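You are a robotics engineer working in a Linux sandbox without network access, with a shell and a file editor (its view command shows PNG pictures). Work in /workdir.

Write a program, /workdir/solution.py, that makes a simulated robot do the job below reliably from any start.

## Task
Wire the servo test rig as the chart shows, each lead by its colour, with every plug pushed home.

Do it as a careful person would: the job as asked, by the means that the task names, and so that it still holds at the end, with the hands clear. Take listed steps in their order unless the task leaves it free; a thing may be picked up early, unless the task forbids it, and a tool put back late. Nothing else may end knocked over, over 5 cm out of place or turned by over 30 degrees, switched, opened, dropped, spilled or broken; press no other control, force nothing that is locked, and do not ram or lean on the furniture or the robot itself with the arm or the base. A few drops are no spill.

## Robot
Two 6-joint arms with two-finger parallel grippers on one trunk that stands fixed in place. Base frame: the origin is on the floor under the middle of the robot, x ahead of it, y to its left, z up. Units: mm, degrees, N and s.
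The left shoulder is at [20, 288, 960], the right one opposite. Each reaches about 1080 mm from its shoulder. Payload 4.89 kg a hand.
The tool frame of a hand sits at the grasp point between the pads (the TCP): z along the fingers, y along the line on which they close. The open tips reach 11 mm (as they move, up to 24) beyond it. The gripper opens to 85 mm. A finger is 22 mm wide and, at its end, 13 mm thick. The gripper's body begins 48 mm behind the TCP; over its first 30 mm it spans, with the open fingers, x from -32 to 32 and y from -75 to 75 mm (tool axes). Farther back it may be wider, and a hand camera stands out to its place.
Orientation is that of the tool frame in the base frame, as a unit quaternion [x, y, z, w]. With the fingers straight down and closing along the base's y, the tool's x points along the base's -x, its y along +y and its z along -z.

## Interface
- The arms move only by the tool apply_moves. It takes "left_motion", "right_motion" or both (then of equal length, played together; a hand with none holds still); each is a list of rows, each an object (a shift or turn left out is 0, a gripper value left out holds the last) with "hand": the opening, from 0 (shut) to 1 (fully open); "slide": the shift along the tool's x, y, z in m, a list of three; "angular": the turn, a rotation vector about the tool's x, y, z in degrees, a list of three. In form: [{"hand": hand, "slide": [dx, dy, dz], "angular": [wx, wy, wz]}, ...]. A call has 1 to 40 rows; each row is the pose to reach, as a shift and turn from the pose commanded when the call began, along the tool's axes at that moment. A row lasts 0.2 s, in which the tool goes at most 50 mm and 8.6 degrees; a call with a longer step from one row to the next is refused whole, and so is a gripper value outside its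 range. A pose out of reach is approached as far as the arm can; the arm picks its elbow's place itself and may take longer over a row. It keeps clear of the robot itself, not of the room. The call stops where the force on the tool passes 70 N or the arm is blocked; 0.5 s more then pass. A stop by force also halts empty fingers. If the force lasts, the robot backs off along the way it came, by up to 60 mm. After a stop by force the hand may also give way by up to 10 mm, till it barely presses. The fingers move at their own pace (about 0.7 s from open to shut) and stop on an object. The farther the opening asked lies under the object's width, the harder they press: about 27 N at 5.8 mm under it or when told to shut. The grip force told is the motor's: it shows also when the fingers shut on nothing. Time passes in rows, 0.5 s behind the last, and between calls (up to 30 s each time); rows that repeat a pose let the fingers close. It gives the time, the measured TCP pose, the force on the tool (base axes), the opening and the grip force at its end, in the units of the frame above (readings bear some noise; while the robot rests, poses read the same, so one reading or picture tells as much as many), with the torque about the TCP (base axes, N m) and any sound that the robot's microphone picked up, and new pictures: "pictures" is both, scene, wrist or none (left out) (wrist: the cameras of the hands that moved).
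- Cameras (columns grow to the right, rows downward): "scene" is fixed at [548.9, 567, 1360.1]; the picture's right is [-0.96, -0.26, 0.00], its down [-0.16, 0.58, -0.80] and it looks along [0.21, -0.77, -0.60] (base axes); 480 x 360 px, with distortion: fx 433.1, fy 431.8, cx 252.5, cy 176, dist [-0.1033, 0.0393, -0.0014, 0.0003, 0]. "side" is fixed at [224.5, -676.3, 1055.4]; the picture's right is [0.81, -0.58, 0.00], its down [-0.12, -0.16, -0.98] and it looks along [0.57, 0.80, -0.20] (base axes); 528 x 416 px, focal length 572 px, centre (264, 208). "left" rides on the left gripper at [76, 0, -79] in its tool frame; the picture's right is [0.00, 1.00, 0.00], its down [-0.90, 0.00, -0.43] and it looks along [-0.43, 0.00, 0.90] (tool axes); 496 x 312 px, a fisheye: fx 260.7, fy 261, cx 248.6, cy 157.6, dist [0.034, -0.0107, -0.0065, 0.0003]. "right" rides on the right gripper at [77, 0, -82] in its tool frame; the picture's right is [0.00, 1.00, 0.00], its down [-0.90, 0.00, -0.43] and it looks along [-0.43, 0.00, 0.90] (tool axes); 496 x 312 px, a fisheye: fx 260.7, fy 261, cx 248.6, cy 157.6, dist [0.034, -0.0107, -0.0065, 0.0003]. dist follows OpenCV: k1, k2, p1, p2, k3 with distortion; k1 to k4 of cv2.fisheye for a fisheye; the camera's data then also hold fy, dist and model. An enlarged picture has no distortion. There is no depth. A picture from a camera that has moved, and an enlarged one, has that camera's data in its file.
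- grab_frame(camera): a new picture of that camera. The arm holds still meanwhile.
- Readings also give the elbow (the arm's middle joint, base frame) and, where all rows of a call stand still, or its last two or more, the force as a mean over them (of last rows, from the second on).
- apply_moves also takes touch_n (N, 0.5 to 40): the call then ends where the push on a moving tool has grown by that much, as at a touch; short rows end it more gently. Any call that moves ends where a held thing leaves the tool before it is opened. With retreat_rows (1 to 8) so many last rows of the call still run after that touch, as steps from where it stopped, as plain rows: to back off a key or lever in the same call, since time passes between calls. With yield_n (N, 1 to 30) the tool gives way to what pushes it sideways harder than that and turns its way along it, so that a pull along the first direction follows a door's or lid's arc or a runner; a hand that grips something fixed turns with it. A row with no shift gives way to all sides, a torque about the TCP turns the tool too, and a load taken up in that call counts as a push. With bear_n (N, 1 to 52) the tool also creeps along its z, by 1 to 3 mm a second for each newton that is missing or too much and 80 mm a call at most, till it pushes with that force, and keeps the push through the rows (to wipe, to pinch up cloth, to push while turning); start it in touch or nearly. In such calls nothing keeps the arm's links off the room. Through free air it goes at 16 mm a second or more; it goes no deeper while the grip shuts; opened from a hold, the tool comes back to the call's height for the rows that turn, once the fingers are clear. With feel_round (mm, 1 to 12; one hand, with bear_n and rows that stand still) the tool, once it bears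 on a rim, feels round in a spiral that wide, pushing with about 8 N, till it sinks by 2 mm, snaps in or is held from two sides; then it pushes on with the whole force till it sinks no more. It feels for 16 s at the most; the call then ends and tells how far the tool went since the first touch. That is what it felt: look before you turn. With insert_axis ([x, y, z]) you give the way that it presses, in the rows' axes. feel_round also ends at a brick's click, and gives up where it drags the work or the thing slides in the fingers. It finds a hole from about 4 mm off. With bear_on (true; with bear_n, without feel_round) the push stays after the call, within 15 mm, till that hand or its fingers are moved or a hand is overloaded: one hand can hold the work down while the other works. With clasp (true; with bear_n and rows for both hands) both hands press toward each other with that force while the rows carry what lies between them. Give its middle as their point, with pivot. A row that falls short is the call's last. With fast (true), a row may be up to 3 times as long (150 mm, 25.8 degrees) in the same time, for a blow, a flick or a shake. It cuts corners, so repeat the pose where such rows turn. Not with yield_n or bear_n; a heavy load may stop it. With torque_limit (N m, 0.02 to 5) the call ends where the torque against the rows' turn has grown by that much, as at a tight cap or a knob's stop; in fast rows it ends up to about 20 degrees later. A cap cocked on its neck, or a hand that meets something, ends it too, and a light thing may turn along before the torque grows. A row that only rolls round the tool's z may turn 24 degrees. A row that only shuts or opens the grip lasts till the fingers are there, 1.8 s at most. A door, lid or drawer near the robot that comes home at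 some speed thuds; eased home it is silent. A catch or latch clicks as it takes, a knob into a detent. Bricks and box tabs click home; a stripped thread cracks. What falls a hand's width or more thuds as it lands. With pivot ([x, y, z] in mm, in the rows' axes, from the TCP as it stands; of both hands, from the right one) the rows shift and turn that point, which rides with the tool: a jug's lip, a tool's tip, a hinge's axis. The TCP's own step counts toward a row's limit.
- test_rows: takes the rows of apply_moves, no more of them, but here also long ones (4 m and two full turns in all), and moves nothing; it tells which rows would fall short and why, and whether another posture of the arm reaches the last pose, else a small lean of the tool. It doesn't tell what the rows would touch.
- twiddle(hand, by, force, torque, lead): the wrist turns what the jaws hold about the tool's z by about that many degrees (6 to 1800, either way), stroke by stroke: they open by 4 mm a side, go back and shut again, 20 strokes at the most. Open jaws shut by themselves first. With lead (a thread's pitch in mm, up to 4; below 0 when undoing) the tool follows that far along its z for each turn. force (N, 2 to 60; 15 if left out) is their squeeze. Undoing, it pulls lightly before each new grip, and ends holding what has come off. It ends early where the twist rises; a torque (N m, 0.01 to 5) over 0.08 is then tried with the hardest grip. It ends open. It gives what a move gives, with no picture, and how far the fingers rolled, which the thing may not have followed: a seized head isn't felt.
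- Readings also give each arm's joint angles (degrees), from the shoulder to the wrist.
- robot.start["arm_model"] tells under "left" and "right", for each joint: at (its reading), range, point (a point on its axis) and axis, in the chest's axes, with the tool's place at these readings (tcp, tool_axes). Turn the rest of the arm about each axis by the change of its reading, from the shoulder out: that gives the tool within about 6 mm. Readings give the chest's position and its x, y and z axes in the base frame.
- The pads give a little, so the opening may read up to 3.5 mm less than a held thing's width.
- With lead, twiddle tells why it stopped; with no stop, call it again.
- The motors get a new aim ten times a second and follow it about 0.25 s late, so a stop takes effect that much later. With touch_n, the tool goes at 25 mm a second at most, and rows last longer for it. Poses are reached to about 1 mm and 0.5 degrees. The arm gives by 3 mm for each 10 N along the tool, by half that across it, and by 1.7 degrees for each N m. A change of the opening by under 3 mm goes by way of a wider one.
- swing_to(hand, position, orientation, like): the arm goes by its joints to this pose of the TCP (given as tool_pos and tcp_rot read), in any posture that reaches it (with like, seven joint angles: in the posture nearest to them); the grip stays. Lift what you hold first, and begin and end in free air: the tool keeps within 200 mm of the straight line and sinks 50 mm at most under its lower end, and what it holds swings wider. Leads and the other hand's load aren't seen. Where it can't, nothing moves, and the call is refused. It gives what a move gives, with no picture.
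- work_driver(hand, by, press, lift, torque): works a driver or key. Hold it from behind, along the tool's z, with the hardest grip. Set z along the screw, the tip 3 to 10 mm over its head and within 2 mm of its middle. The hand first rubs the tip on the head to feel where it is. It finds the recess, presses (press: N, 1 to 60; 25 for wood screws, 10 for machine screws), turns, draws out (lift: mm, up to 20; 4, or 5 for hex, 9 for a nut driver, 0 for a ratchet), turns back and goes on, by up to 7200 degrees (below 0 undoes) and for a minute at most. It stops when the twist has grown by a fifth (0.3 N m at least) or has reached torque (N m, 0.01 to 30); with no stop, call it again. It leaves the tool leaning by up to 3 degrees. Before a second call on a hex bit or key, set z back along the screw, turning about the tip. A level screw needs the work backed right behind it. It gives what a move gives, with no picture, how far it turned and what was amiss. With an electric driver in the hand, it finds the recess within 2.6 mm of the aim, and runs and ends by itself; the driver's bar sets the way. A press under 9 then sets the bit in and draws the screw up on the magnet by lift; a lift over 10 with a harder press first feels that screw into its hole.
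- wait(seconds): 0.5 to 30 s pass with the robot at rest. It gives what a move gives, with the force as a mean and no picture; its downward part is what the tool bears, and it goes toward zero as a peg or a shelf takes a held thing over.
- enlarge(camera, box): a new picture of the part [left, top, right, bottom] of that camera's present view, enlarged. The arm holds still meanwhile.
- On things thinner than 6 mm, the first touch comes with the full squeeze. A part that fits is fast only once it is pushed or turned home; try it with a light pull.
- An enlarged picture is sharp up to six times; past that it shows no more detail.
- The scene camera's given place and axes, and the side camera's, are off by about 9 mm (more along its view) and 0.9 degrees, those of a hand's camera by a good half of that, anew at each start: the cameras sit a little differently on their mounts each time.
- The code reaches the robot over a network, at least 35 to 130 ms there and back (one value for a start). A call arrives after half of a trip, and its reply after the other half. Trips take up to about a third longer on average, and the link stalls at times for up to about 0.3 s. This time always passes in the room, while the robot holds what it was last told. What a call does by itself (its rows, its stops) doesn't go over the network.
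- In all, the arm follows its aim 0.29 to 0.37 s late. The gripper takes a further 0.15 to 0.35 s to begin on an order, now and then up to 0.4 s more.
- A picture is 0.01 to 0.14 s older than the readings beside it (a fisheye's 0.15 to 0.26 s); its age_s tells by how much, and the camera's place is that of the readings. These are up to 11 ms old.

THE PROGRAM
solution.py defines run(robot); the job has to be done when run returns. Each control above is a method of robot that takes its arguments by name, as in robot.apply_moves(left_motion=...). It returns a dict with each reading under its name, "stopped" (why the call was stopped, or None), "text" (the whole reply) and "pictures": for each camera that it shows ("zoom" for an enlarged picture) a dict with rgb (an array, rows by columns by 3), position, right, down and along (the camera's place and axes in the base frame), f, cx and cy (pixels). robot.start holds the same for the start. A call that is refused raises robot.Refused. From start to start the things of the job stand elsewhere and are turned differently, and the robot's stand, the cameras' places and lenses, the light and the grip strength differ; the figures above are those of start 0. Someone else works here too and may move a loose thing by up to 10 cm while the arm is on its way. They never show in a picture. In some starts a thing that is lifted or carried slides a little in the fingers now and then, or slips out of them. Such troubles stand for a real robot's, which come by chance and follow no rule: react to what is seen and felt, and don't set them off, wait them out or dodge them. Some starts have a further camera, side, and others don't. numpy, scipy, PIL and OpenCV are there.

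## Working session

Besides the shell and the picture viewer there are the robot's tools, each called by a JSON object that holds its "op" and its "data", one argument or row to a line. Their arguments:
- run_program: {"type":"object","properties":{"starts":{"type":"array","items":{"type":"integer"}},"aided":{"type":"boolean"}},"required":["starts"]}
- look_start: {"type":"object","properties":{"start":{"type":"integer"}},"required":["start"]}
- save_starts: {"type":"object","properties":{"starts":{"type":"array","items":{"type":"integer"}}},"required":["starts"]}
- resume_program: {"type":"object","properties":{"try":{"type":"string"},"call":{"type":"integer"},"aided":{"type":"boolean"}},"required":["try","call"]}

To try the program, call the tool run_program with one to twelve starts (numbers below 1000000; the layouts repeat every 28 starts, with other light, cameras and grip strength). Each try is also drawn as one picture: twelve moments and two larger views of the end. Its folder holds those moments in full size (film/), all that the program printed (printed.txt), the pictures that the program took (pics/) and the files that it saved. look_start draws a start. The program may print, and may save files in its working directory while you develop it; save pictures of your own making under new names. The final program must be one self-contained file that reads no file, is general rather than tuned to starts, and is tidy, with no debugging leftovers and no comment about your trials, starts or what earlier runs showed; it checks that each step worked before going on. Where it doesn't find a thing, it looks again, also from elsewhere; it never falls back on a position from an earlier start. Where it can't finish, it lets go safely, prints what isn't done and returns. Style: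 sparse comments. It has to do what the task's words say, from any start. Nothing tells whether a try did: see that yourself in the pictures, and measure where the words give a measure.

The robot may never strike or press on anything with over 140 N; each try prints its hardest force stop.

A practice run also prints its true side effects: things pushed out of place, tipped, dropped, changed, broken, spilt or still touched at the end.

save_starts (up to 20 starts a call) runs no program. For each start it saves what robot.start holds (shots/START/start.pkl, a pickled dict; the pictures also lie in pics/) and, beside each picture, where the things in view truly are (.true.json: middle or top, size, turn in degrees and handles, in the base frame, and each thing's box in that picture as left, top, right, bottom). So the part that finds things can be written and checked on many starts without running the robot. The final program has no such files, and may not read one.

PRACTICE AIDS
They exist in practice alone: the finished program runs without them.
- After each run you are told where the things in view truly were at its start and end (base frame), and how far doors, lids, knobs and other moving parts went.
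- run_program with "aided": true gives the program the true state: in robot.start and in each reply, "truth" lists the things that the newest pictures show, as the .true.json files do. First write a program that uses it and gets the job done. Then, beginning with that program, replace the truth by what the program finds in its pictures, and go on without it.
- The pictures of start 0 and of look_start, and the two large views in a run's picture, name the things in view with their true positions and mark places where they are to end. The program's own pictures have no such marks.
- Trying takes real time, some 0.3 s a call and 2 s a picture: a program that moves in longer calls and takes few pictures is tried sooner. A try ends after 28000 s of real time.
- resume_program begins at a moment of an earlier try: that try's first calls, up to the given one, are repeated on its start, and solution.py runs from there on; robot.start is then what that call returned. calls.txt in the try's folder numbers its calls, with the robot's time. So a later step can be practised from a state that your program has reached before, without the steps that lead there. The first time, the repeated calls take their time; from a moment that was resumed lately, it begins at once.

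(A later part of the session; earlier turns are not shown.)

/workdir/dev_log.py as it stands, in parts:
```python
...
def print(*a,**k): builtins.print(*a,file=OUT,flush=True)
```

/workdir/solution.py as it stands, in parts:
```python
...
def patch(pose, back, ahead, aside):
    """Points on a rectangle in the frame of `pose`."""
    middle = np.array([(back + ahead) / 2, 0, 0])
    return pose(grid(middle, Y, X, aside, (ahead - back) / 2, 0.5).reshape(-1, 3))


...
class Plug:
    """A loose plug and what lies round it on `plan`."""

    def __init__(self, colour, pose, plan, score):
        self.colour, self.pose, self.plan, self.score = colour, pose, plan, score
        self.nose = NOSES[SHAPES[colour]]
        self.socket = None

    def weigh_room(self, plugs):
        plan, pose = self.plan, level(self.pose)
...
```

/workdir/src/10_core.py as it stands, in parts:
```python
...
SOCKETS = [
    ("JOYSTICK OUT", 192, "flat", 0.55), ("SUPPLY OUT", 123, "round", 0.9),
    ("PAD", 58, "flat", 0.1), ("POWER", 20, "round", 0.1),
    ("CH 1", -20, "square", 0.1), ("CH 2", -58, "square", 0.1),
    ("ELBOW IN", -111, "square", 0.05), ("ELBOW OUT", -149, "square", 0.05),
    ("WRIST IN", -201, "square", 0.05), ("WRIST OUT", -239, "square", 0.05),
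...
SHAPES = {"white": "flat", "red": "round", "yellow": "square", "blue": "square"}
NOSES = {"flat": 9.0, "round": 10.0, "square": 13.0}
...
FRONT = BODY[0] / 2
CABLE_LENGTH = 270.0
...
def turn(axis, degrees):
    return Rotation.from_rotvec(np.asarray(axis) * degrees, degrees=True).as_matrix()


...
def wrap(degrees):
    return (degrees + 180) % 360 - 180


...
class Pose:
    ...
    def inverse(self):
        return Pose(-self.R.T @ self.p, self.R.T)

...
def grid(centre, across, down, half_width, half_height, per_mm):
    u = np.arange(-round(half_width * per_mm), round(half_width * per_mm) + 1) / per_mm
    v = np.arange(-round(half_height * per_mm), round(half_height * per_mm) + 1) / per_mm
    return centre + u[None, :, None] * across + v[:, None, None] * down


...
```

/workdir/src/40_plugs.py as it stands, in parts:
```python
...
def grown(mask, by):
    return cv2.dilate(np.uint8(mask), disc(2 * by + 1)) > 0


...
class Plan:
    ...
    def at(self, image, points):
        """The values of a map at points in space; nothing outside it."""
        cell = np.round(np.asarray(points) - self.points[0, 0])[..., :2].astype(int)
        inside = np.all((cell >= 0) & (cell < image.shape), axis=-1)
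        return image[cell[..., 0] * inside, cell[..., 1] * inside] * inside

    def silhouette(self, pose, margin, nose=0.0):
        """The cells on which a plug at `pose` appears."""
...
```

View /workdir/v/a.png

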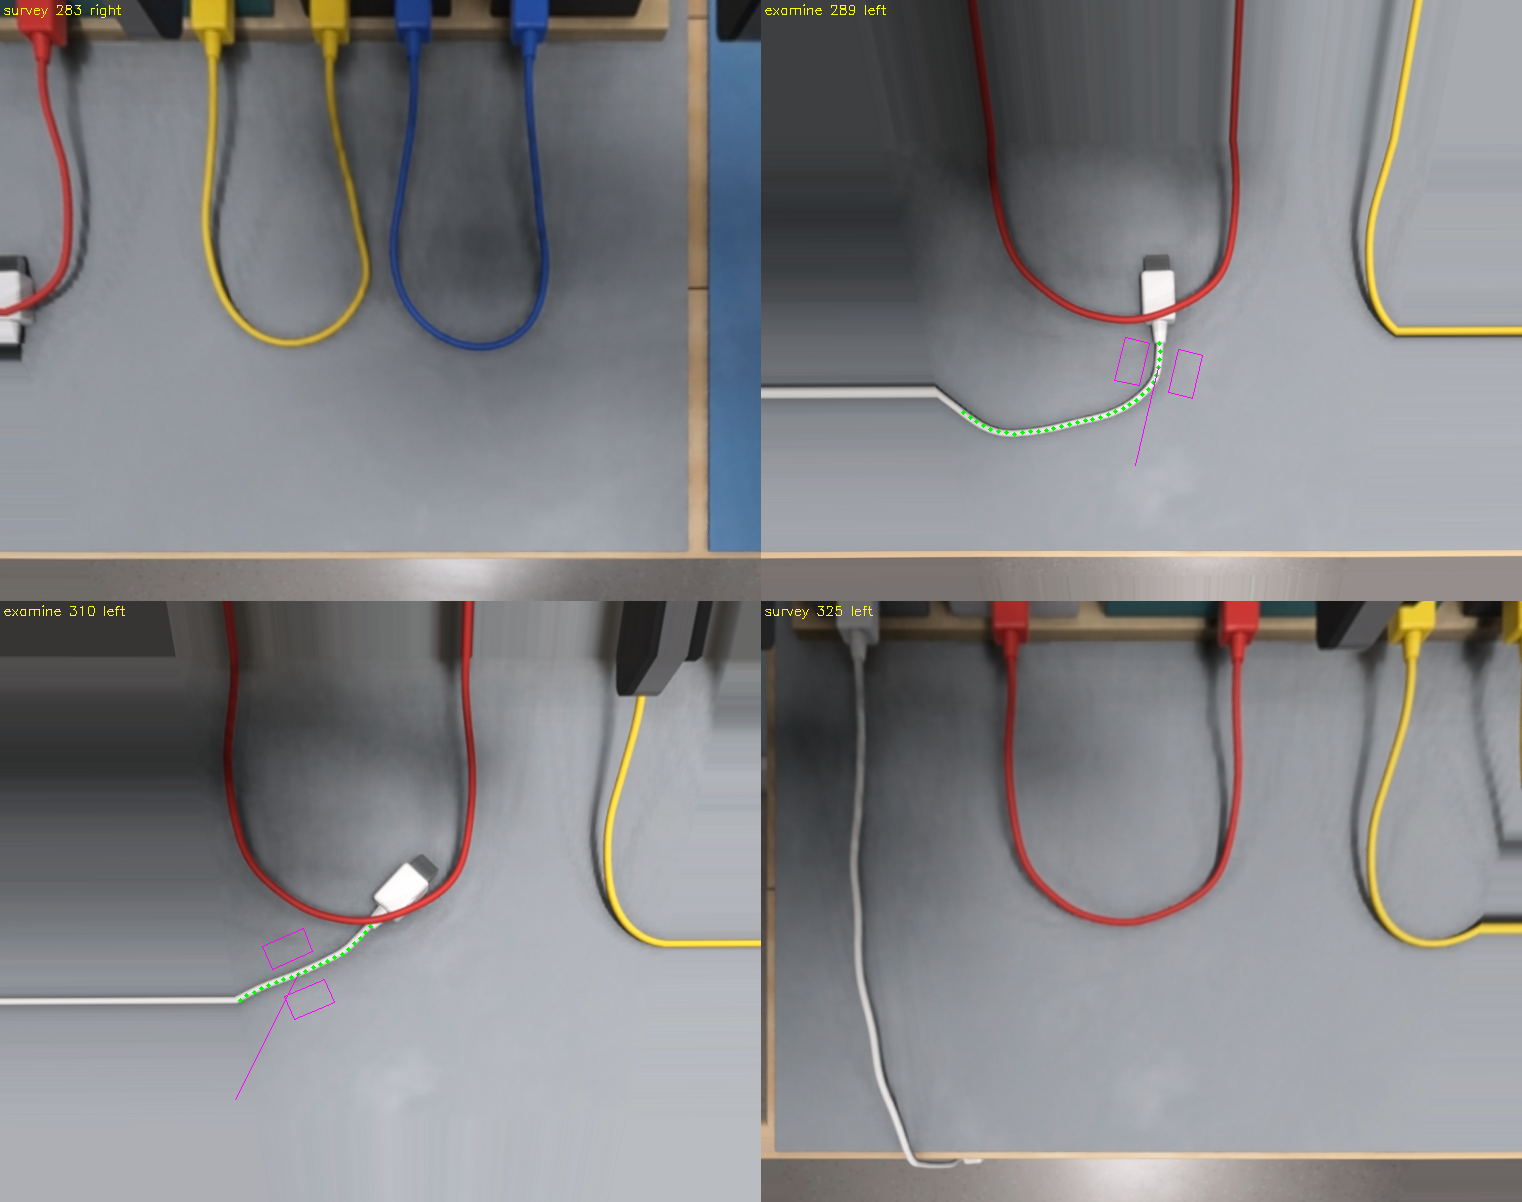

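```bash
cd /workdir && for r in runs/01[3478]_*; do awk -v r=$r '/^survey/{ if(p){print "      after: " substr($0,1,230); p=0} last=$0} /examine/{ex=$0} /plan_tow/{print r " " substr(ex,1,75) $0; p=1} /Trying/{ if(p) print "      " $0}' $r/out.txt; done | sed -E 's/\[[0-9]+ t=[0-9]+\]//; s/ -2[0-9.]+\]/]/g; s/  +/ /g; s/runs\///; s/true\[.*plan_tow//' | python3 -c "
import sys,re
col=None
for l in sys.stdin:
    l=l.rstrip()
    if 'examine' in l:
        m=re.search(r'(left|right) ([wryb])\(',l); col=m.group(2); print(l[:150],end=' ')
    elif 'after' in l: print('=>',' '.join(re.findall(col+r'\([^)]*\)',l)))
    else: print('!',l[14:40],end=' ')
"
```

```text
013_start24 examine left r(-70,86|18 s0.89 HEM cr) -> SUPPLY OUT  pinch [-148.2 60.1 ] 23 end [-231. 24.6 ] 22 => r(-152,57|46 s0.85)
013_start7 examine left w(-136,112|-3 s0.77 HEM cr nose) -> JOYSTICK OUT plan_tow pinch [-162.6 113.6 ] -3 end [-197.6 115.2 ] -3 => w(-170,114|-3 s0.94) w(-142,51|-4 s0.65 HEM cr nose)
013_start7 examine left w(-142,52|-3 s0.71 HEM cr) -> PAD  pinch [-168.5 53.8 ] -7 end [-203.3 58. ] -6 => w(-186,43|-58 s0.92)
014_start12 examine left w(-134,52|2 s0.71 HEM cr) -> PAD  pinch [-168.7 52. ] -9 end [-218.1 60.1 ] -7 !  the white cable was misse => w(-136,41|-44 s0.64 HEM cr nose)
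014_start12 examine left w(-136,41|-45 s0.68 HEM cr nose) -> PAD  pinch [-172.5 95.4 ] -74 end [-240.5 112.1 ] -30 => w(-149,142|-4 s0.82)
014_start12 examine left w(-149,142|-3 s0.90) -> PAD  pinch [-175.6 144.1 ] -4 end [-195.5 145.4 ] -4 => w(-165,142|-6 s0.91)
014_start13 examine left r(-99,60|23 s0.71 HEM cr) -> SUPPLY OUT  pinch [-122.7 50. ] 25 end [-154.4 35.2 ] 25 => r(-127,64|47 s0.89 cr nose)
014_start15 examine left w(-113,37|9 s0.87 HEM cr) -> PAD  pinch [-154.2 39.6 ] -28 end [-198.4 63.1 ] -20 => w(-184,47|-62 s0.88)
014_start21 examine left r(-57,58|-2 s0.77 HEM cr) -> SUPPLY OUT  pinch [-154.1 71.2 ] 3 end [-236.9 35.9 ] 10 => r(-116,58|44 s0.83 cr nose)
014_start21 examine right y(-164,-56|39 s0.85 HEM cr nose) -> ELBOW IN tr plan_tow pinch [-185.3 -72.9 ] 37 end [-213.2 -94. ] 38 => y(-149,-27|17 s0.82) y(-180,-81|27 s0.69)
014_start21 examine right y(-86,-134|-28 s0.68 HEM cr nose) -> ELBOW IN t plan_tow pinch [-130.2 -110.3 ] -25 end [-193.4 -80.3 ] -26 => y(-162,-122|-59 s0.74)
014_start21 examine right y(-162,-122|-59 s0.96) -> ELBOW IN  pinch [-175.3 -100.1 ] -62 end [-190.1 -86.6 ] -52 => y(-178,-112|-69 s0.84)
014_start8 examine left w(-100,118|6 s0.89 HEM cr) -> PAD  pinch [-227.3 95.6 ] -18 end [-210.8 126.4 ] -3 => w(-115,185|-3 s0.98) w(-82,121|-4 s0.88 cr)
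014_start8 examine left w(-69,110|-19 s0.79 HEM cr) -> PAD  pinch [-137.9 137.3 ] -29 end [-216.5 181.2 ] -27 => w(-147,139|-41 s0.85)
014_start8 examine left w(-147,139|-42 s0.86) -> PAD  pinch [-166.3 157.5 ] -42 end [-184.8 165. ] -32 => w(-161,141|-52 s0.92)
017_start1 examine left w(-79,141|-10 s0.88 cr) -> PAD  pinch [-113.3 147.6 -24. ] -11 end [-162.3 157.5 -24. ] -11 => w(-129,129|-52 s0.92 cr nose)
017_start10 examine left w(-127,113|2 s0.75 HEM cr nose) -> PAD  pinch [-169.7 114.5 ] -14 end [-218.1 126.9 ] -10 => w(-188,104|-48 s0.85)
017_start14 examine left w(-38,130|3 s0.90) -> PAD  pinch [-64.2 129.3] 3 end [-84.2 128.2] 3 => w(-52,128|-4 s0.86 cr)
017_start14 examine left w(-55,130|-6 s0.85) -> PAD  pinch [-80.8 133.7 -24. ] -7 end [-100.7 136. -24. ] -6 => w(-69,128|-15 s0.79)
017_start14 examine left r(-61,87|14 s0.93 HEM cr) -> SUPPLY OUT  pinch [-169.5 53.9 -24. ] 46 end [-140.7 34.1 -24. ] 32 => r(-47,100|24 s0.84)
017_start17 examine left w(-81,116|-24 s0.71 HEM cr nose) -> PAD  pinch [-134.2 140.3 ] -24 end [-198. 169.1 ] -24 => w(-144,131|-43 s0.91 nose)
017_start18 examine right b(-139,-95|2 s0.77 HEM cr) -> ELBOW OUT  pinch [-173. -97.5 ] 12 end [-221.9 -107.6 ] 10 => b(-172,-87|48 s0.65 HEM cr nose)
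017_start18 examine right b(-172,-87|47 s0.83 HEM cr nose) -> ELBOW OUT t plan_tow pinch [-189.6 -106.9 ] 49 end [-224. -100. ] 8 => b(-205,-85|56 s0.61 HEM)
017_start27 examine right y(-113,-54|-12 s0.88) -> CH 2  pinch [-138.7 -48.8 ] -12 end [-158.5 -51.7 ] -2 => y(-130,-51|-3 s0.77) y(-106,-132|-22 s0.59 HEM cr nose)
017_start27 examine right y(-106,-132|-24 s0.68 HEM cr nose) -> ELBOW IN plan_tow pinch [-145.9 -117.6 ] -12 end [-194.8 -106.9 ] -15 => y(-156,-116|-13 s0.85) y(-135,-49|-4 s0.83)
017_start27 examine right y(-100,-24|36 s0.88) -> CH 2  pinch [-121. -40.2 ] 38 end [-140.1 -46.3 ] 27 => y(-114,-26|46 s0.82)
017_start27 examine right y(-116,-25|47 s0.89) -> CH 2  pinch [-134.3 -44.3 ] 47 end [-152.1 -53.4 ] 37 => y(-129,-28|54 s0.78)
017_start27 examine right y(-130,-24|54 s0.89) -> CH 2  pinch [-145.4 -46.4 ] 56 end [-161.6 -58.2 ] 46 => y(-141,-30|61 s0.81)
017_start27 examine right y(-141,-28|60 s0.94) -> CH 2  pinch [-154. -51.9 ] 62 end [-168.9 -65.3 ] 52 => y(-151,-34|67 s0.65)
017_start27 examine right y(-155,-32|68 s0.90 cr) -> CH 2  pinch [-165.1 -56.8 ] 71 end [-171.7 -75.7 ] 70 => y(-161,-48|73 s0.79)
017_start27 examine right y(-161,-53|74 s0.79 cr) -> CH 2  pinch [-168.3 -78.5 ] 76 end [-179.5 -95. ] 65 => y(-168,-62|78 s0.83)
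017_start27 examine right y(-170,-66|81 s0.81) -> CH 2  pinch [-173.9 -92.5 ] 84 end [-182.7 -110.4 ] 73 => y(-176,-77|87 s0.52 HEM cr)
017_start27 examine right y(-177,-82|89 s0.85) -> CH 2  pinch [-176.7 -108.7 ] 90 end [-183.6 -127.4 ] 80 => y(-183,-92|95 s0.79)
017_start27 examine right y(-182,-99|97 s0.81) -> CH 2  pinch [-178.3 -125.3 ] 100 end [-188.3 -142.6 ] 79 => y(-194,-112|106 s0.76)
017_start27 examine right y(-194,-112|105 s0.82) -> CH 2  pinch [-187. -137. ] 108 end [-194.4 -155.6 -24. ] 88 => y(-202,-127|115 s0.57 HEM cr)
017_start27 examine right y(-202,-127|113 s0.84) -> CH 2  pinch [-191.5 -150.5 ] 119 end [-201.9 -167.6 ] 88 => 
017_start27 examine right y(-213,-138|120 s0.88) -> CH 2  pinch [-199.2 -160.1 ] 125 end [-230.8 -175.2 ] 60 => 
017_start27 examine right y(-241,-148|119 s0.89 cr nose) -> CH 2  pinch [-228. -171.1 ] 123 end [-236.6 -240.5 ] 87 => 
017_start4 examine left w(-106,119|13 s0.71 HEM cr nose) -> PAD  pinch [-163.7 113.7 ] -17 end [-230.5 134.4 ] -10 => w(-169,117|-30 s0.97)
017_start6 examine left w(-140,94|-15 s0.72 HEM cr nose) -> PAD  pinch [-165.3 101.1 ] -19 end [-215.3 99.9 ] -2 => w(-201,80|-54 s0.79)
018_start14 examine left r(-61,87|14 s0.91 HEM cr) -> SUPPLY OUT  pinch [-174.6 47.2 ] 57 end [-156.2 39.4 ] 27 => r(-49,94|27 s0.80 cr)
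018_start19 examine left w(-122,118|23 s0.74 HEM cr nose) -> PAD  pinch [-169.7 104.7 ] -11 end [-238.4 118.2 ] -3 => w(-181,116|-14 s0.90)
018_start22 examine left w(-67,118|-8 s0.66 HEM cr nose) -> PAD  pinch [-146.6 137.3 ] -23 end [-229.3 172.8 ] -20 => w(-158,146|-55 s0.87)
018_start23 examine left r(-62,59|21 s0.77 HEM cr nose) -> SUPPLY OUT tru plan_tow pinch [-101.3 43.7 ] 22 end [-147.8 25.4 ] 22 => r(-23,-14|21 s0.87 cr) r(-106,47|35 s0.83 cr nose)
018_start23 examine left r(-21,-13|19 s0.93 cr nose) -> POWER  pinch [-46.6 -21.3] 16 end [-64.9 -13.1] -3 !  something lies on the red => r(-20,-12|19 s0.79 cr)
018_start23 examine left r(-21,-14|19 s0.94 cr nose) -> POWER  pinch [-46.7 -22.1] 18 end [-65.2 -14.7] -2 => r(-34,-21|0 s0.79 cr)
018_start23 examine left r(-43,-44|-18 s0.90 HEM cr nose) -> POWER  pinch [-151.4 17.2 ] -79 end [-168.2 105.6 ] -53 => r(-112,-9|-74 s0.75 HEM cr)
018_start23 examine left r(-112,-10|-74 s0.75 HEM cr) -> POWER  pinch [-121.9 21.7 ] -70 end [-182.7 56.4 ] -37 => r(-168,26|-76 s0.87)
018_start27 examine right y(-110,-130|-33 s0.64 HEM cr nose) -> ELBOW IN plan_tow pinch [-131.7 -115.5 ] -36 end [-160.1 -95. ] -36 => y(-139,-119|-56 s0.85 nose)
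018_start29 examine left r(-64,74|9 s0.74 HEM cr) -> SUPPLY OUT  pinch [-144.7 58. -24. ] 17 end [-230.8 31.7 -24. ] 15 => r(-142,57|40 s0.86 nose)
018_start35 examine left w(-137,111|-3 s0.79 HEM cr nose) -> JOYSTICK OUT plan_tow pinch [-163. 113.4 -24. ] -3 end [-198. 115. ] -3 => w(-173,112|-3 s0.94) w(-143,51|-3 s0.62 HEM cr nose)
018_start35 examine left w(-143,52|-2 s0.71 HEM cr) -> PAD  pinch [-169.3 53.9 ] -5 end [-204.1 57.2 ] -5 => w(-194,41|-59 s0.87)
018_start36 examine left w(-101,118|6 s0.71 HEM cr nose) -> PAD  pinch [-158.6 118.4 ] -18 end [-225. 140.4 ] -12 => w(-188,119|-53 s0.81)
018_start40 examine left w(-134,51|2 s0.71 HEM cr) -> PAD  pinch [-168.9 51.3 ] -13 end [-217.5 62.9 ] -10 !  something lies on the whi => w(-130,48|134 s0.45 HEM cr nose)
018_start40 examine left w(-131,49|-44 s0.70 HEM cr nose) -> PAD  pinch [-171.6 100.8 ] -67 end [-234.1 132.5 ] -36 => 
```

```bash
cd /workdir && cat > e9.py <<'E'
import re,glob,numpy as np
from ld import *
NAMES=[s[0] for s in SOCKETS]
COL={0:'w',2:'w',1:'r',3:'r',5:'y',6:'y',7:'b',8:'b'}
def parse(l): return [dict(c=m[0],pose=Pose([int(m[1]),int(m[2]),0],turn(Z,int(m[3]))),s=float(m[4]),hem='HEM' in m[5],cr='cr' in m[5]) for m in re.findall(r'([wryb])\((-?\d+),(-?\d+)\|(-?\d+) s([\d.]+)([^)]*)\)',l)]
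def steps(run):
    home=set();prev=None;act=None;ok=False
    for l in open(run+'/out.txt'):
        if l.startswith('survey'):
            cur=parse(l)
            if prev is not None and act and ok: yield prev,act,set(home),cur; home.add(act[1])
            prev=cur;act=None;ok=False
        elif 'examine' in l and '->' in l:
            act=(parse(l)[0],NAMES.index(re.search(r'-> (.*?) (true|$)',l).group(1)))
        elif 'snap' in l: ok=True
def course(a,b,L=290):
    t=np.linspace(0,1,60)[:,None]
    def curve(h):
        p=[a([-23,0,0]),a([-23-h,0,0]),b([-23-h,0,0]),b([-23,0,0])]
        return (1-t)**3*p[0]+3*t*(1-t)**2*p[1]+3*t*t*(1-t)*p[2]+t**3*p[3]
    return min(map(curve,range(20,220,10)),key=lambda c:abs(np.linalg.norm(np.diff(c,axis=0),axis=1).sum()-L))
def seat(s): return Pose([-11.5,SOCKETS[s][1],0],np.eye(3))
if __name__=='__main__':
    rows=[];moves=[]
    for run in sorted(glob.glob('runs/01[3478]_*')):
        for prev,(p,s),home,cur in steps(run):
            other=[k for k in COL if COL[k]==p['c'] and k!=s][0]
            mates=[q for q in prev if q['c']==p['c'] and np.linalg.norm(q['pose'].p-p['pose'].p)>13]
            if other in home: b=seat(other)
            elif mates:
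                b=mates[0]['pose']
                n=[q for q in cur if q['c']==p['c']]
                if n: moves.append((run,p['c'],s,p['pose'].p[:2],b.p[:2],round(b.yaw),n[0]['pose'].p[:2]-b.p[:2],round(wrap(n[0]['pose'].yaw-b.yaw))))
            else: continue
            C=course(seat(s),b)
            for q in prev:
                if q['c']==p['c']: continue
                n=[r for r in cur if r['c']==q['c'] and np.linalg.norm(r['pose'].p-q['pose'].p)<20]
                loc=q['pose'].inverse()(C)
                d=np.hypot(np.maximum(abs(loc[:,0]+3)-13,0),np.maximum(abs(loc[:,1])-11,0)).min()
                if d<45 or q['hem'] or not n or n[0]['hem']: rows.append((other in home,round(d),q['hem'],n[0]['hem'] if n else None,q['pose'].p[0],run,q['c'],p['c']))
    for second in (False,True):
        print('second' if second else 'first')
        for lo,hi in((0,1),(1,5),(5,10),(10,15),(15,25),(25,45),(45,999)):
            out=[]
            for was in (False,True):
                R=[r for r in rows if r[0]==second and lo<=r[1]<hi and r[2]==was]
                out.append('was %d: hem %2d free %2d lost %d'%(was,sum(r[3]==True for r in R),sum(r[3]==False for r in R),sum(r[3] is None for r in R)))
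            print('  d',lo,hi,out)
    M=np.array([[np.linalg.norm(m[6]),abs(m[7])] for m in moves]); print(len(M),np.percentile(M,[50,75,90,97,100],axis=0))
    for m in sorted(moves,key=lambda m:-np.linalg.norm(m[6]))[:14]: print(m)
E
python3 e9.py
```

```text
first
  d 0 1 ['was 0: hem  9 free  2 lost 1', 'was 1: hem  5 free  8 lost 0']
  d 1 5 ['was 0: hem  3 free  2 lost 0', 'was 1: hem  2 free  2 lost 0']
  d 5 10 ['was 0: hem  0 free  1 lost 0', 'was 1: hem  0 free  0 lost 1']
  d 10 15 ['was 0: hem  1 free  3 lost 0', 'was 1: hem  0 free  1 lost 0']
  d 15 25 ['was 0: hem  2 free  6 lost 0', 'was 1: hem  0 free  0 lost 0']
  d 25 45 ['was 0: hem  4 free 22 lost 0', 'was 1: hem  5 free  0 lost 0']
  d 45 999 ['was 0: hem  2 free  2 lost 1', 'was 1: hem 44 free  4 lost 0']
second
  d 0 1 ['was 0: hem  5 free  1 lost 1', 'was 1: hem 14 free  1 lost 1']
  d 1 5 ['was 0: hem  0 free  2 lost 0', 'was 1: hem  0 free  1 lost 0']
  d 5 10 ['was 0: hem  2 free  4 lost 1', 'was 1: hem  0 free  1 lost 0']
  d 10 15 ['was 0: hem  0 free  2 lost 0', 'was 1: hem  0 free  1 lost 0']
  d 15 25 ['was 0: hem  0 free  3 lost 0', 'was 1: hem  2 free  0 lost 0']
  d 25 45 ['was 0: hem  0 free 27 lost 1', 'was 1: hem  0 free  7 lost 0']
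  d 45 999 ['was 0: hem  2 free  1 lost 0', 'was 1: hem 45 free  3 lost 0']
144 [[  4.1  18. ]
 [ 11.   41. ]
 [ 22.2  50.7]
 [ 44.6  65.4]
 [107.4  78. ]]
('runs/014_start21', 'y', 5, array([-148.,  -27.]), array([-180.,  -81.]), 27, array([ 94., -52.]), -55)
('runs/014_start20', 'r', 1, array([-53.,   1.]), array([-25., -60.]), 24, array([-37.,  60.]), -36)
('runs/018_start27', 'r', 1, array([-76.,  14.]), array([-33., -38.]), 37, array([-28.,  38.]), -57)
('runs/017_start27', 'r', 1, array([-76.,  14.]), array([-34., -38.]), 37, array([-27.,  38.]), -57)
('runs/014_start16', 'b', 7, array([-169., -165.]), array([-131., -222.]), 32, array([ 42., -16.]), -66)
('runs/017_start27', 'y', 6, array([-156., -115.]), array([-135.,  -49.]), -4, array([36., 25.]), 41)
('runs/018_start19', 'b', 7, array([-153., -159.]), array([-142., -226.]), 8, array([ 28., -18.]), -55)
('runs/018_start29', 'r', 3, array([-60., -13.]), array([-87.,  50.]), 22, array([23., 24.]), -15)
('runs/017_start3', 'b', 7, array([-140., -152.]), array([-121., -217.]), 15, array([ 28., -17.]), -50)
('runs/017_start5', 'b', 7, array([-159., -153.]), array([-175., -220.]), -12, array([ 20., -24.]), -57)
('runs/017_start2', 'b', 7, array([-135., -158.]), array([-132., -226.]), 2, array([ 22., -16.]), -48)
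('runs/018_start29', 'y', 5, array([-122.,  -65.]), array([-120., -132.]), 1, array([ 20., -13.]), -41)
('runs/017_start1', 'y', 5, array([-122.,  -65.]), array([-119., -132.]), 1, array([ 19., -13.]), -40)
('runs/014_start0', 'w', 0, array([-105.,  181.]), array([-117.,  112.]), -5, array([  3., -22.]), -37)
```

```bash
cd /workdir && cp -r src src_018 && grep -h examine runs/01[3478]_*/out.txt | grep -oE ' [wryb]\([^)]*\)' | grep -oE 's0\.[0-9]+' | sort | uniq -c | head -8; grep -v "^ *\[" runs/018_start23/out.txt | cut -c1-200 | awk '/^survey/{n++} n>=5' | head -90
```

```text
      1 s0.34
      1 s0.53
      1 s0.64
      1 s0.66
      3 s0.68
      1 s0.70
      8 s0.71
      1 s0.72
survey [171 t=286] w(-40,197|6 s0.94) w(-34,129|5 s0.89) r(-20,-14|23 s0.82 cr) r(-61,58|20 s0.79)
  examine [176 t=291] left w(-34,130|6 s0.87) -> PAD true[ 0.1 -0.5 -0. ] yaw-0 tilt90
     pick [184 t=304] [-43.4 128.1  -2. ] F[ 0.5 -0.7  0.7] w16.1  
   pick held [-4.4  0.  23.4] true[ 0.1  1.1 -0.3] yaw+0 tilt90
   slip 0.4 true[ 0.  -0.4 -0.7] yaw-1 tilt90
     push_home [191 t=318] [-20.4  57.3  22. ] F[-13.9   6.3   2.4] w16.1  
   gap PAD -0.14 true[ 0.2  0.  -0.3] yaw+0 tilt90
survey [202 t=335] r(-20,-14|23 s0.89 HEM cr) w(-39,194|23 s0.84) r(-61,58|20 s0.71 HEM cr nose) w(-23,-35|1 s0.38 HEM cr nose)
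  examine [208 t=344] left w(-39,195|23 s0.90) -> JOYSTICK OUT true[-0.3  0.1 -0. ] yaw+1 tilt90
     pick [216 t=358] [-47.5 191.5  -1.6] F[-1.2  0.1  0.4] w16.0  
   pick held [-3.5  0.  23.6] true[-0.3  0.7 -0.3] yaw+1 tilt90
   slip 0.0 true[-0.4 -0.3 -0.3] yaw+0 tilt90
     push_home [223 t=370] [-19.4 192.1  22.2] F[-10.1   0.3   2.8] w16.0  
   gap JOYSTICK OUT 0.34 true[-0.1  0.  -0.3] yaw+0 tilt90
survey [233 t=385] r(-20,-14|23 s0.85 cr) r(-62,59|19 s0.62 HEM cr nose)
  examine [241 t=396] left r(-62,59|21 s0.77 HEM cr nose) -> SUPPLY OUT true[-0.5 -0.2 -0.3] yaw+0 tilt90
   plan_tow pinch [-101.3   43.7  -24.1] 22 end [-147.8   25.4  -24.1] 22
     tow [246 t=409] [-99.6  44.2  -5.4] F[ 0.4 -0.4  0.7] w2.4  
   tow True
survey [259 t=431] r(-23,-14|21 s0.87 cr) r(-106,47|35 s0.83 cr nose)
  examine [267 t=442] left r(-106,48|36 s0.92 cr nose) -> SUPPLY OUT true[-0.4  0.4 -0.1] yaw+1 tilt90
     pick [275 t=456] [-113.3   44.     1.7] F[-0.1 -0.2  1.2] w16.1  
   pick held [-2.5 -0.  26.8] true[-0.4 -0.8 -0.3] yaw+0 tilt90
   slip 0.9 true[-0.5  0.1 -0.2] yaw+0 tilt89
     push_home [282 t=471] [-19.4 122.8  25.6] F[-9.1 -0.5  1.9] w16.1  
   gap SUPPLY OUT 0.13 true[-0.4  0.  -0.3] yaw+0 tilt90
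survey [293 t=488] r(-20,-11|18 s0.79)
  examine [299 t=497] left r(-21,-13|19 s0.93 cr nose) -> POWER true[-1.8  0.9  3.3] yaw-1 tilt71
   plan_tow pinch [-46.6 -21.3 -23.7] 16 end [-64.9 -13.1 -23.7] -3
     tow [304 t=507] [-45.9 -21.7   0.1] F[ 0.1 -0.6  0.6] w15.0 stopped in row 8 (left hand): the force on the tool changed by as much 
Trying again: something lies on the red cable.
survey [314 t=522] r(-20,-12|19 s0.79 cr)
  examine [321 t=532] left r(-21,-14|19 s0.94 cr nose) -> POWER true[-1.9  0.7  3.4] yaw-0 tilt71
   plan_tow pinch [-46.7 -22.1 -23.8] 18 end [-65.2 -14.7 -23.8] -2
     tow [328 t=546] [-47.1 -23.3  -4.3] F[-2.2 -1.9  2.7] w6.8  
   tow True
survey [340 t=566] r(-34,-21|0 s0.79 cr)
  examine [348 t=579] left r(-34,-22|-2 s0.96 cr) -> POWER true[-1.1 -0.2  1.5] yaw+1 tilt79
     pick [356 t=591] [-44.4 -21.5   1.7] F[ 0.6 -0.1  1.4] w15.8  
   pick held [-4.2 -0.  27.1] true[-1.  -1.2  1.7] yaw+1 tilt79
   slip 4.2 true[-1.5 -0.1  1.8] yaw+0 tilt79
Trying again: the red plug does not sit right in the fingers.
survey [370 t=617] r(-36,-28|-4 s0.84 HEM cr nose)
  examine [377 t=627] left r(-36,-27|-7 s0.90 cr) -> POWER true[-1.1 -0.5  2.6] yaw+1 tilt76
     pick [385 t=641] [-44.9 -26.2   1.7] F[0.8 0.  0.5] w15.9  
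   pick held [-3.1 -0.  26.9] true[-1.3 -0.7  2.7] yaw+1 tilt76
   slip 5.0 true[-1.9 -0.1  2.8] yaw+0 tilt77
Trying again: the red plug does not sit right in the fingers.
survey [400 t=667] r(-40,-38|-9 s0.83 cr nose)
  examine [407 t=677] left r(-40,-36|-14 s0.92 cr) -> POWER true[-2.  -1.   2.3] yaw+0 tilt75
     pick [414 t=688] [-49.1 -35.3  14.5] F[ 0.  -0.4  3.1] w22.5 stopped in row 6 (left hand): the force on the tool changed by as much 
Trying again: the fingers met something beside the red plug.
survey [424 t=703] r(-42,-42|-19 s0.74 HEM cr nose)
  examine [432 t=715] left r(-43,-44|-18 s0.90 HEM cr nose) -> POWER true[-2.2 -0.5  2.8] yaw+0 tilt76
   plan_tow pinch [-151.4   17.2  -24.2] -79 end [-168.2  105.6  -24.2] -53
     tow [437 t=729] [-150.3   17.1   -6. ] F[-0.4  0.5  0.6] w2.8  
   tow True
survey [450 t=754] r(-112,-9|-74 s0.75 HEM cr)
  examine [458 t=765] left r(-112,-10|-74 s0.75 HEM cr) -> POWER true[-1.   0.   0.9] yaw+0 tilt86
   plan_tow pinch [-121.9   21.7  -24.3] -70 end [-182.7   56.4  -24.3] -37
     tow [464 t=781] [-121.7   21.9   -5.4] F[ 0.4 -0.2 -0.2] w1.3  
   tow True
survey [476 t=803] r(-168,26|-76 s0.87)
  examine [482 t=811] left r(-169,26|-75 s0.96) -> POWER true[-0.3 -0.5  0.2] yaw-1 tilt87
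     pick [488 t=824] [-170.7   34.3   -0.7] F[-0.2 -0.2 -0.2] w16.2  
   pick held [-3.4 -0.  24.5] true[-1.  -1.   0.7] yaw+1 tilt87
   slip 0.4 true[-0.4  0.3  0.2] yaw-0 tilt87
     push_home [495 t=839] [-19.9  20.1  23.9] F[-14.2  -2.1   3.6] w16.2  
   gap POWER -0.6 true[-1.3  0.   0.7] yaw+0 tilt87
   gap JOYSTICK OUT 0.36 true[-0.1  0.  -0.3] yaw+0 tilt90
   gap SUPPLY OUT 0.28 true[-0.4  0.  -0.3] yaw+0 tilt90
   gap PAD -0.2 true[ 0.2  0.  -0.3] yaw+0 tilt90
   gap POWER -0.5 true[-1.3  0.   0.7] yaw+0 tilt87
   gap CH 2 2.85 true[-2.6  1.1 -1.3] yaw-4 tilt92
     check [514 t=872] [-22.8 -58.4  22. ] F[-0.6 -0.2  1. ] w15.9  
     check [515 t=874] [-20.5 -58.4  22.3] F[-10.1   0.    2. ] w15.9  
   gap CH 2 0.42 true[-0.6  0.  -0.3] yaw+0 tilt91
   gap ELBOW IN 0.62 true[-0.5  0.  -0.3] yaw+0 tilt90
   gap ELBOW OUT -0.14 true[ 0.6  0.  -0.3] yaw+0 tilt90
   gap WRIST IN -0.08 true[-0.3  0.  -0.3] yaw+0 tilt90
END [525 t=890] [0, 1, 2, 3, 5, 6, 7, 8]
```

```bash
cd /workdir && cat e8.py
```

```text
exec(open('ld.py').read())
import sys
from multiprocessing import Pool
def best_fit(views,colour,guesses,spread,reaches):
    return max((fit_plug(views,colour,g,spread,reaches) for g in guesses),key=lambda f:f[1])
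def job(run):
    L=load(run); out=[]; ex=None
    for e in L:
        if e['kind']=='examine' and 'colour' in e: ex=e
        if e['kind'] in('pick','locate'):
            c=ex['colour']; view=e['view']; bench=e['rig'].p[2]-30
            views=[ex['view'],view]; P=ex['pose']
            down=unit(P.p-views[0].pose.p)
            at=lambda h: Pose(P.p+down*(bench+6+h-P.p[2])/down[2],level(P).R)
            sl=(3,3,.01,.01,.01,3)
            fl,ffit=best_fit(views,c,[at(0)@shift(x) for x in (0,-3,3)],sl,(2.5,1.5,1))
            pose,fit=best_fit(views,c,[at(h) for h in (3,7,12)],(3,3,3,8,8,5),(2.5,1.5,1))
            fin,f1=fit_plug([view],c,fl,sl,(2,1))
            q=min([q for q in true_plugs(e['truth']) if q['colour']==c],key=lambda q:np.linalg.norm(q['pose'].p-pose.p))
            d=fin.inverse()@q['pose']
            out.append((run[5:],e['n'],c,pose.p[2]-bench,np.degrees(np.arcsin(pose.R[2,0])),fit,ffit,f1,d.p[0],d.p[1],wrap(d.yaw),q['t']['centre'][2]-742,q['t']['tilt']-90))
    return out
runs=[r for a in sys.argv[1:] for r in sorted(glob.glob(f'runs/{a}_*'))]
with Pool(2) as p: R=sum(p.map(job,runs),[])
for r in R:
    if r[6]<0.85 or abs(r[8])>1.8 or abs(r[9])>1.8 or abs(r[10])>2 or r[11]!=6: print('%s %d %s z%.1f pitch%.1f fit%.2f flat%.2f one%.2f err %.1f %.1f %.1f| true z%d pitch%d'%r)
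A=np.array([r[3:11] for r in R]); print(len(R)); np.set_printoptions(precision=2); print(np.percentile(A,[0,5,50,95,100],axis=0))
```

```bash
cd /workdir && time python3 e8.py 018 017 2>&1 | tail -50
```

```text
018_start23 350 red z8.0 pitch-10.1 fit1.00 flat0.96 one0.98 err -1.0 -0.4 1.3| true z8 pitch-11
018_start23 379 red z9.5 pitch-14.4 fit0.99 flat0.91 one0.95 err -1.2 -0.1 1.3| true z9 pitch-14
018_start23 409 red z8.5 pitch-14.7 fit1.00 flat0.94 one0.92 err -1.6 -0.5 0.4| true z9 pitch-15
018_start23 484 red z6.8 pitch-4.2 fit1.00 flat0.91 one0.99 err -1.1 -0.6 0.3| true z7 pitch-3
018_start25 207 white z6.3 pitch8.4 fit0.97 flat0.85 one1.00 err 0.2 0.2 0.1| true z6 pitch0
018_start26 262 white z7.5 pitch-2.2 fit0.87 flat0.83 one1.00 err 0.3 -0.6 -0.1| true z6 pitch0
018_start36 310 white z6.2 pitch0.9 fit1.00 flat0.98 one1.00 err 0.4 1.9 0.6| true z6 pitch0
017_start5 133 blue z5.3 pitch3.3 fit0.85 flat0.83 one1.00 err -0.2 -0.3 -0.2| true z6 pitch0
220
[[  4.56 -14.68   0.85   0.83   0.91  -1.58  -1.41  -0.76]
 [  5.19  -3.97   0.92   0.88   0.94  -0.99  -1.1   -0.55]
 [  6.12  -1.13   0.98   0.97   1.     0.14  -0.25  -0.04]
 [  7.56   3.53   1.     0.99   1.     1.15   0.84   0.54]
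 [  9.53   8.44   1.     1.     1.     1.49   1.85   1.33]]
real	1m43.013s
user	2m59.602s
sys	0m3.998s
```

```bash
cd /workdir && sed -i 's/if r\[6\]<0.85 or.*: print/if (r[3]>7.2 and abs(r[4])>4) or r[11]!=6 or r[6]<0.8: print/' e8.py && time python3 e8.py 018 017 014 013 2>&1 | tail -40
```

```text
018_start23 350 red z8.0 pitch-10.1 fit1.00 flat0.96 one0.98 err -1.0 -0.4 1.3| true z8 pitch-11
018_start23 379 red z9.5 pitch-14.4 fit0.99 flat0.91 one0.95 err -1.2 -0.1 1.3| true z9 pitch-14
018_start23 409 red z8.5 pitch-14.7 fit1.00 flat0.94 one0.92 err -1.6 -0.5 0.4| true z9 pitch-15
018_start23 484 red z6.8 pitch-4.2 fit1.00 flat0.91 one0.99 err -1.1 -0.6 0.3| true z7 pitch-3
017_start11 173 white z7.5 pitch-5.5 fit0.97 flat0.96 one1.00 err -0.4 -0.8 0.4| true z6 pitch0
017_start3 103 blue z7.9 pitch-5.7 fit0.97 flat0.88 one1.00 err -0.1 -0.7 -0.3| true z6 pitch0
014_start10 135 white z7.4 pitch-4.6 fit0.99 flat0.99 one1.00 err 0.0 -0.8 0.6| true z6 pitch0
014_start10 245 red z5.6 pitch-3.8 fit0.61 flat0.59 one0.64 err 0.3 -0.3 -0.7| true z6 pitch0
014_start16 174 red z7.2 pitch-4.2 fit0.99 flat0.99 one1.00 err 0.6 0.7 -0.6| true z6 pitch0
014_start9 83 white z8.5 pitch-1.3 fit0.98 flat0.77 one1.00 err -0.0 -0.0 -0.3| true z6 pitch0
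013_start7 164 red z8.6 pitch-7.7 fit0.96 flat0.93 one0.96 err -0.7 -0.5 0.1| true z6 pitch0
319
[[  4.25 -14.68   0.61   0.59   0.64  -1.58  -1.41  -0.76]
 [  5.18  -4.1    0.92   0.88   0.95  -0.95  -1.01  -0.56]
 [  6.12  -1.12   0.98   0.97   1.     0.14  -0.13  -0.04]
 [  7.51   3.47   1.     1.     1.     1.1    0.8    0.54]
 [  9.53   9.34   1.     1.     1.     1.49   1.85   1.33]]
real	2m3.115s
user	3m44.334s
sys	0m4.846s
```

```bash
cd /workdir && cat > src/50_tangle.py <<'E'


# ---------------------------------------------------------------- room round a loose plug

def patch(pose, back, ahead, aside):
    """Points on a rectangle in the frame of `pose`."""
    middle = np.array([(back + ahead) / 2, 0, 0])
    return pose(grid(middle, Y, X, aside, (ahead - back) / 2, 0.5).reshape(-1, 3))


def level(pose):
    return Pose(pose.p, turn(Z, pose.yaw))


class Plug:
    """A loose plug and what lies round it on `plan`."""

    def __init__(self, colour, pose, plan, score):
        self.colour, self.pose, self.plan, self.score = colour, pose, plan, score
        self.nose = NOSES[SHAPES[colour]]
        self.socket = None

    def weigh_room(self, plugs):
        plan, pose = self.plan, level(self.pose)
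        own = plan.silhouette(self.pose, 2.5, self.nose)
        cables = {colour: mask & ~own if colour in (self.colour, "white") else mask
                  for colour, mask in plan.cables.items()}
        if self.colour != "white":
            # A white cable across the plug shows as a gap in its colour.
            body = plan.silhouette(self.pose, -1.5) & (np.linalg.norm(plan.points - pose.p, axis=-1) < 12)
            cables["white"] |= body & (plan.shares[self.colour] < 0.3) & ~grown(plan.crossing(self.colour), 2)
        self.hemmed_by = {colour for colour in cables if plan.at(cables[colour], patch(pose, -16, 10, 11)).sum() > 2}
        self.bodies = np.zeros_like(own)
        for other in plugs:
            if np.linalg.norm((other.pose.p - pose.p)[:2]) > 9:
                body = plan.silhouette(other.pose, 0, other.nose) & ~own
                self.bodies |= body
                if plan.at(body, patch(pose, -16, 9, 26)).any():
                    self.hemmed_by.add(other.colour)
        self.clutter = np.any([self.bodies, *cables.values()], axis=0)
        self.crowded = plan.at(self.clutter, patch(pose, -20, 12, 30)).sum() > 2
        self.nose_caught = plan.at(self.clutter, patch(pose, 10, FRONT + self.nose + 3, 11)).sum() > 2


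# ---------------------------------------------------------------- the order of work

def course(one, other):
    """Roughly where a lead's cable lies between plugs at these two poses."""
    t = np.linspace(0, 1, 60)[:, None]
    curves = [(1 - t) ** 2 * one(-X * (TAIL * (1 + 2 * t) + 3 * t * bulge) / (1 + 2 * t)) * (1 + 2 * t)
              + t ** 2 * other(-X * (TAIL * (3 - 2 * t) + 3 * (1 - t) * bulge) / (3 - 2 * t)) * (3 - 2 * t)
              for bulge in range(20, 220, 10)]
    return min(curves, key=lambda curve: abs(np.linalg.norm(np.diff(curve, axis=0), axis=1).sum() - CABLE_LENGTH))
E
echo
```

```text
(no output)
```

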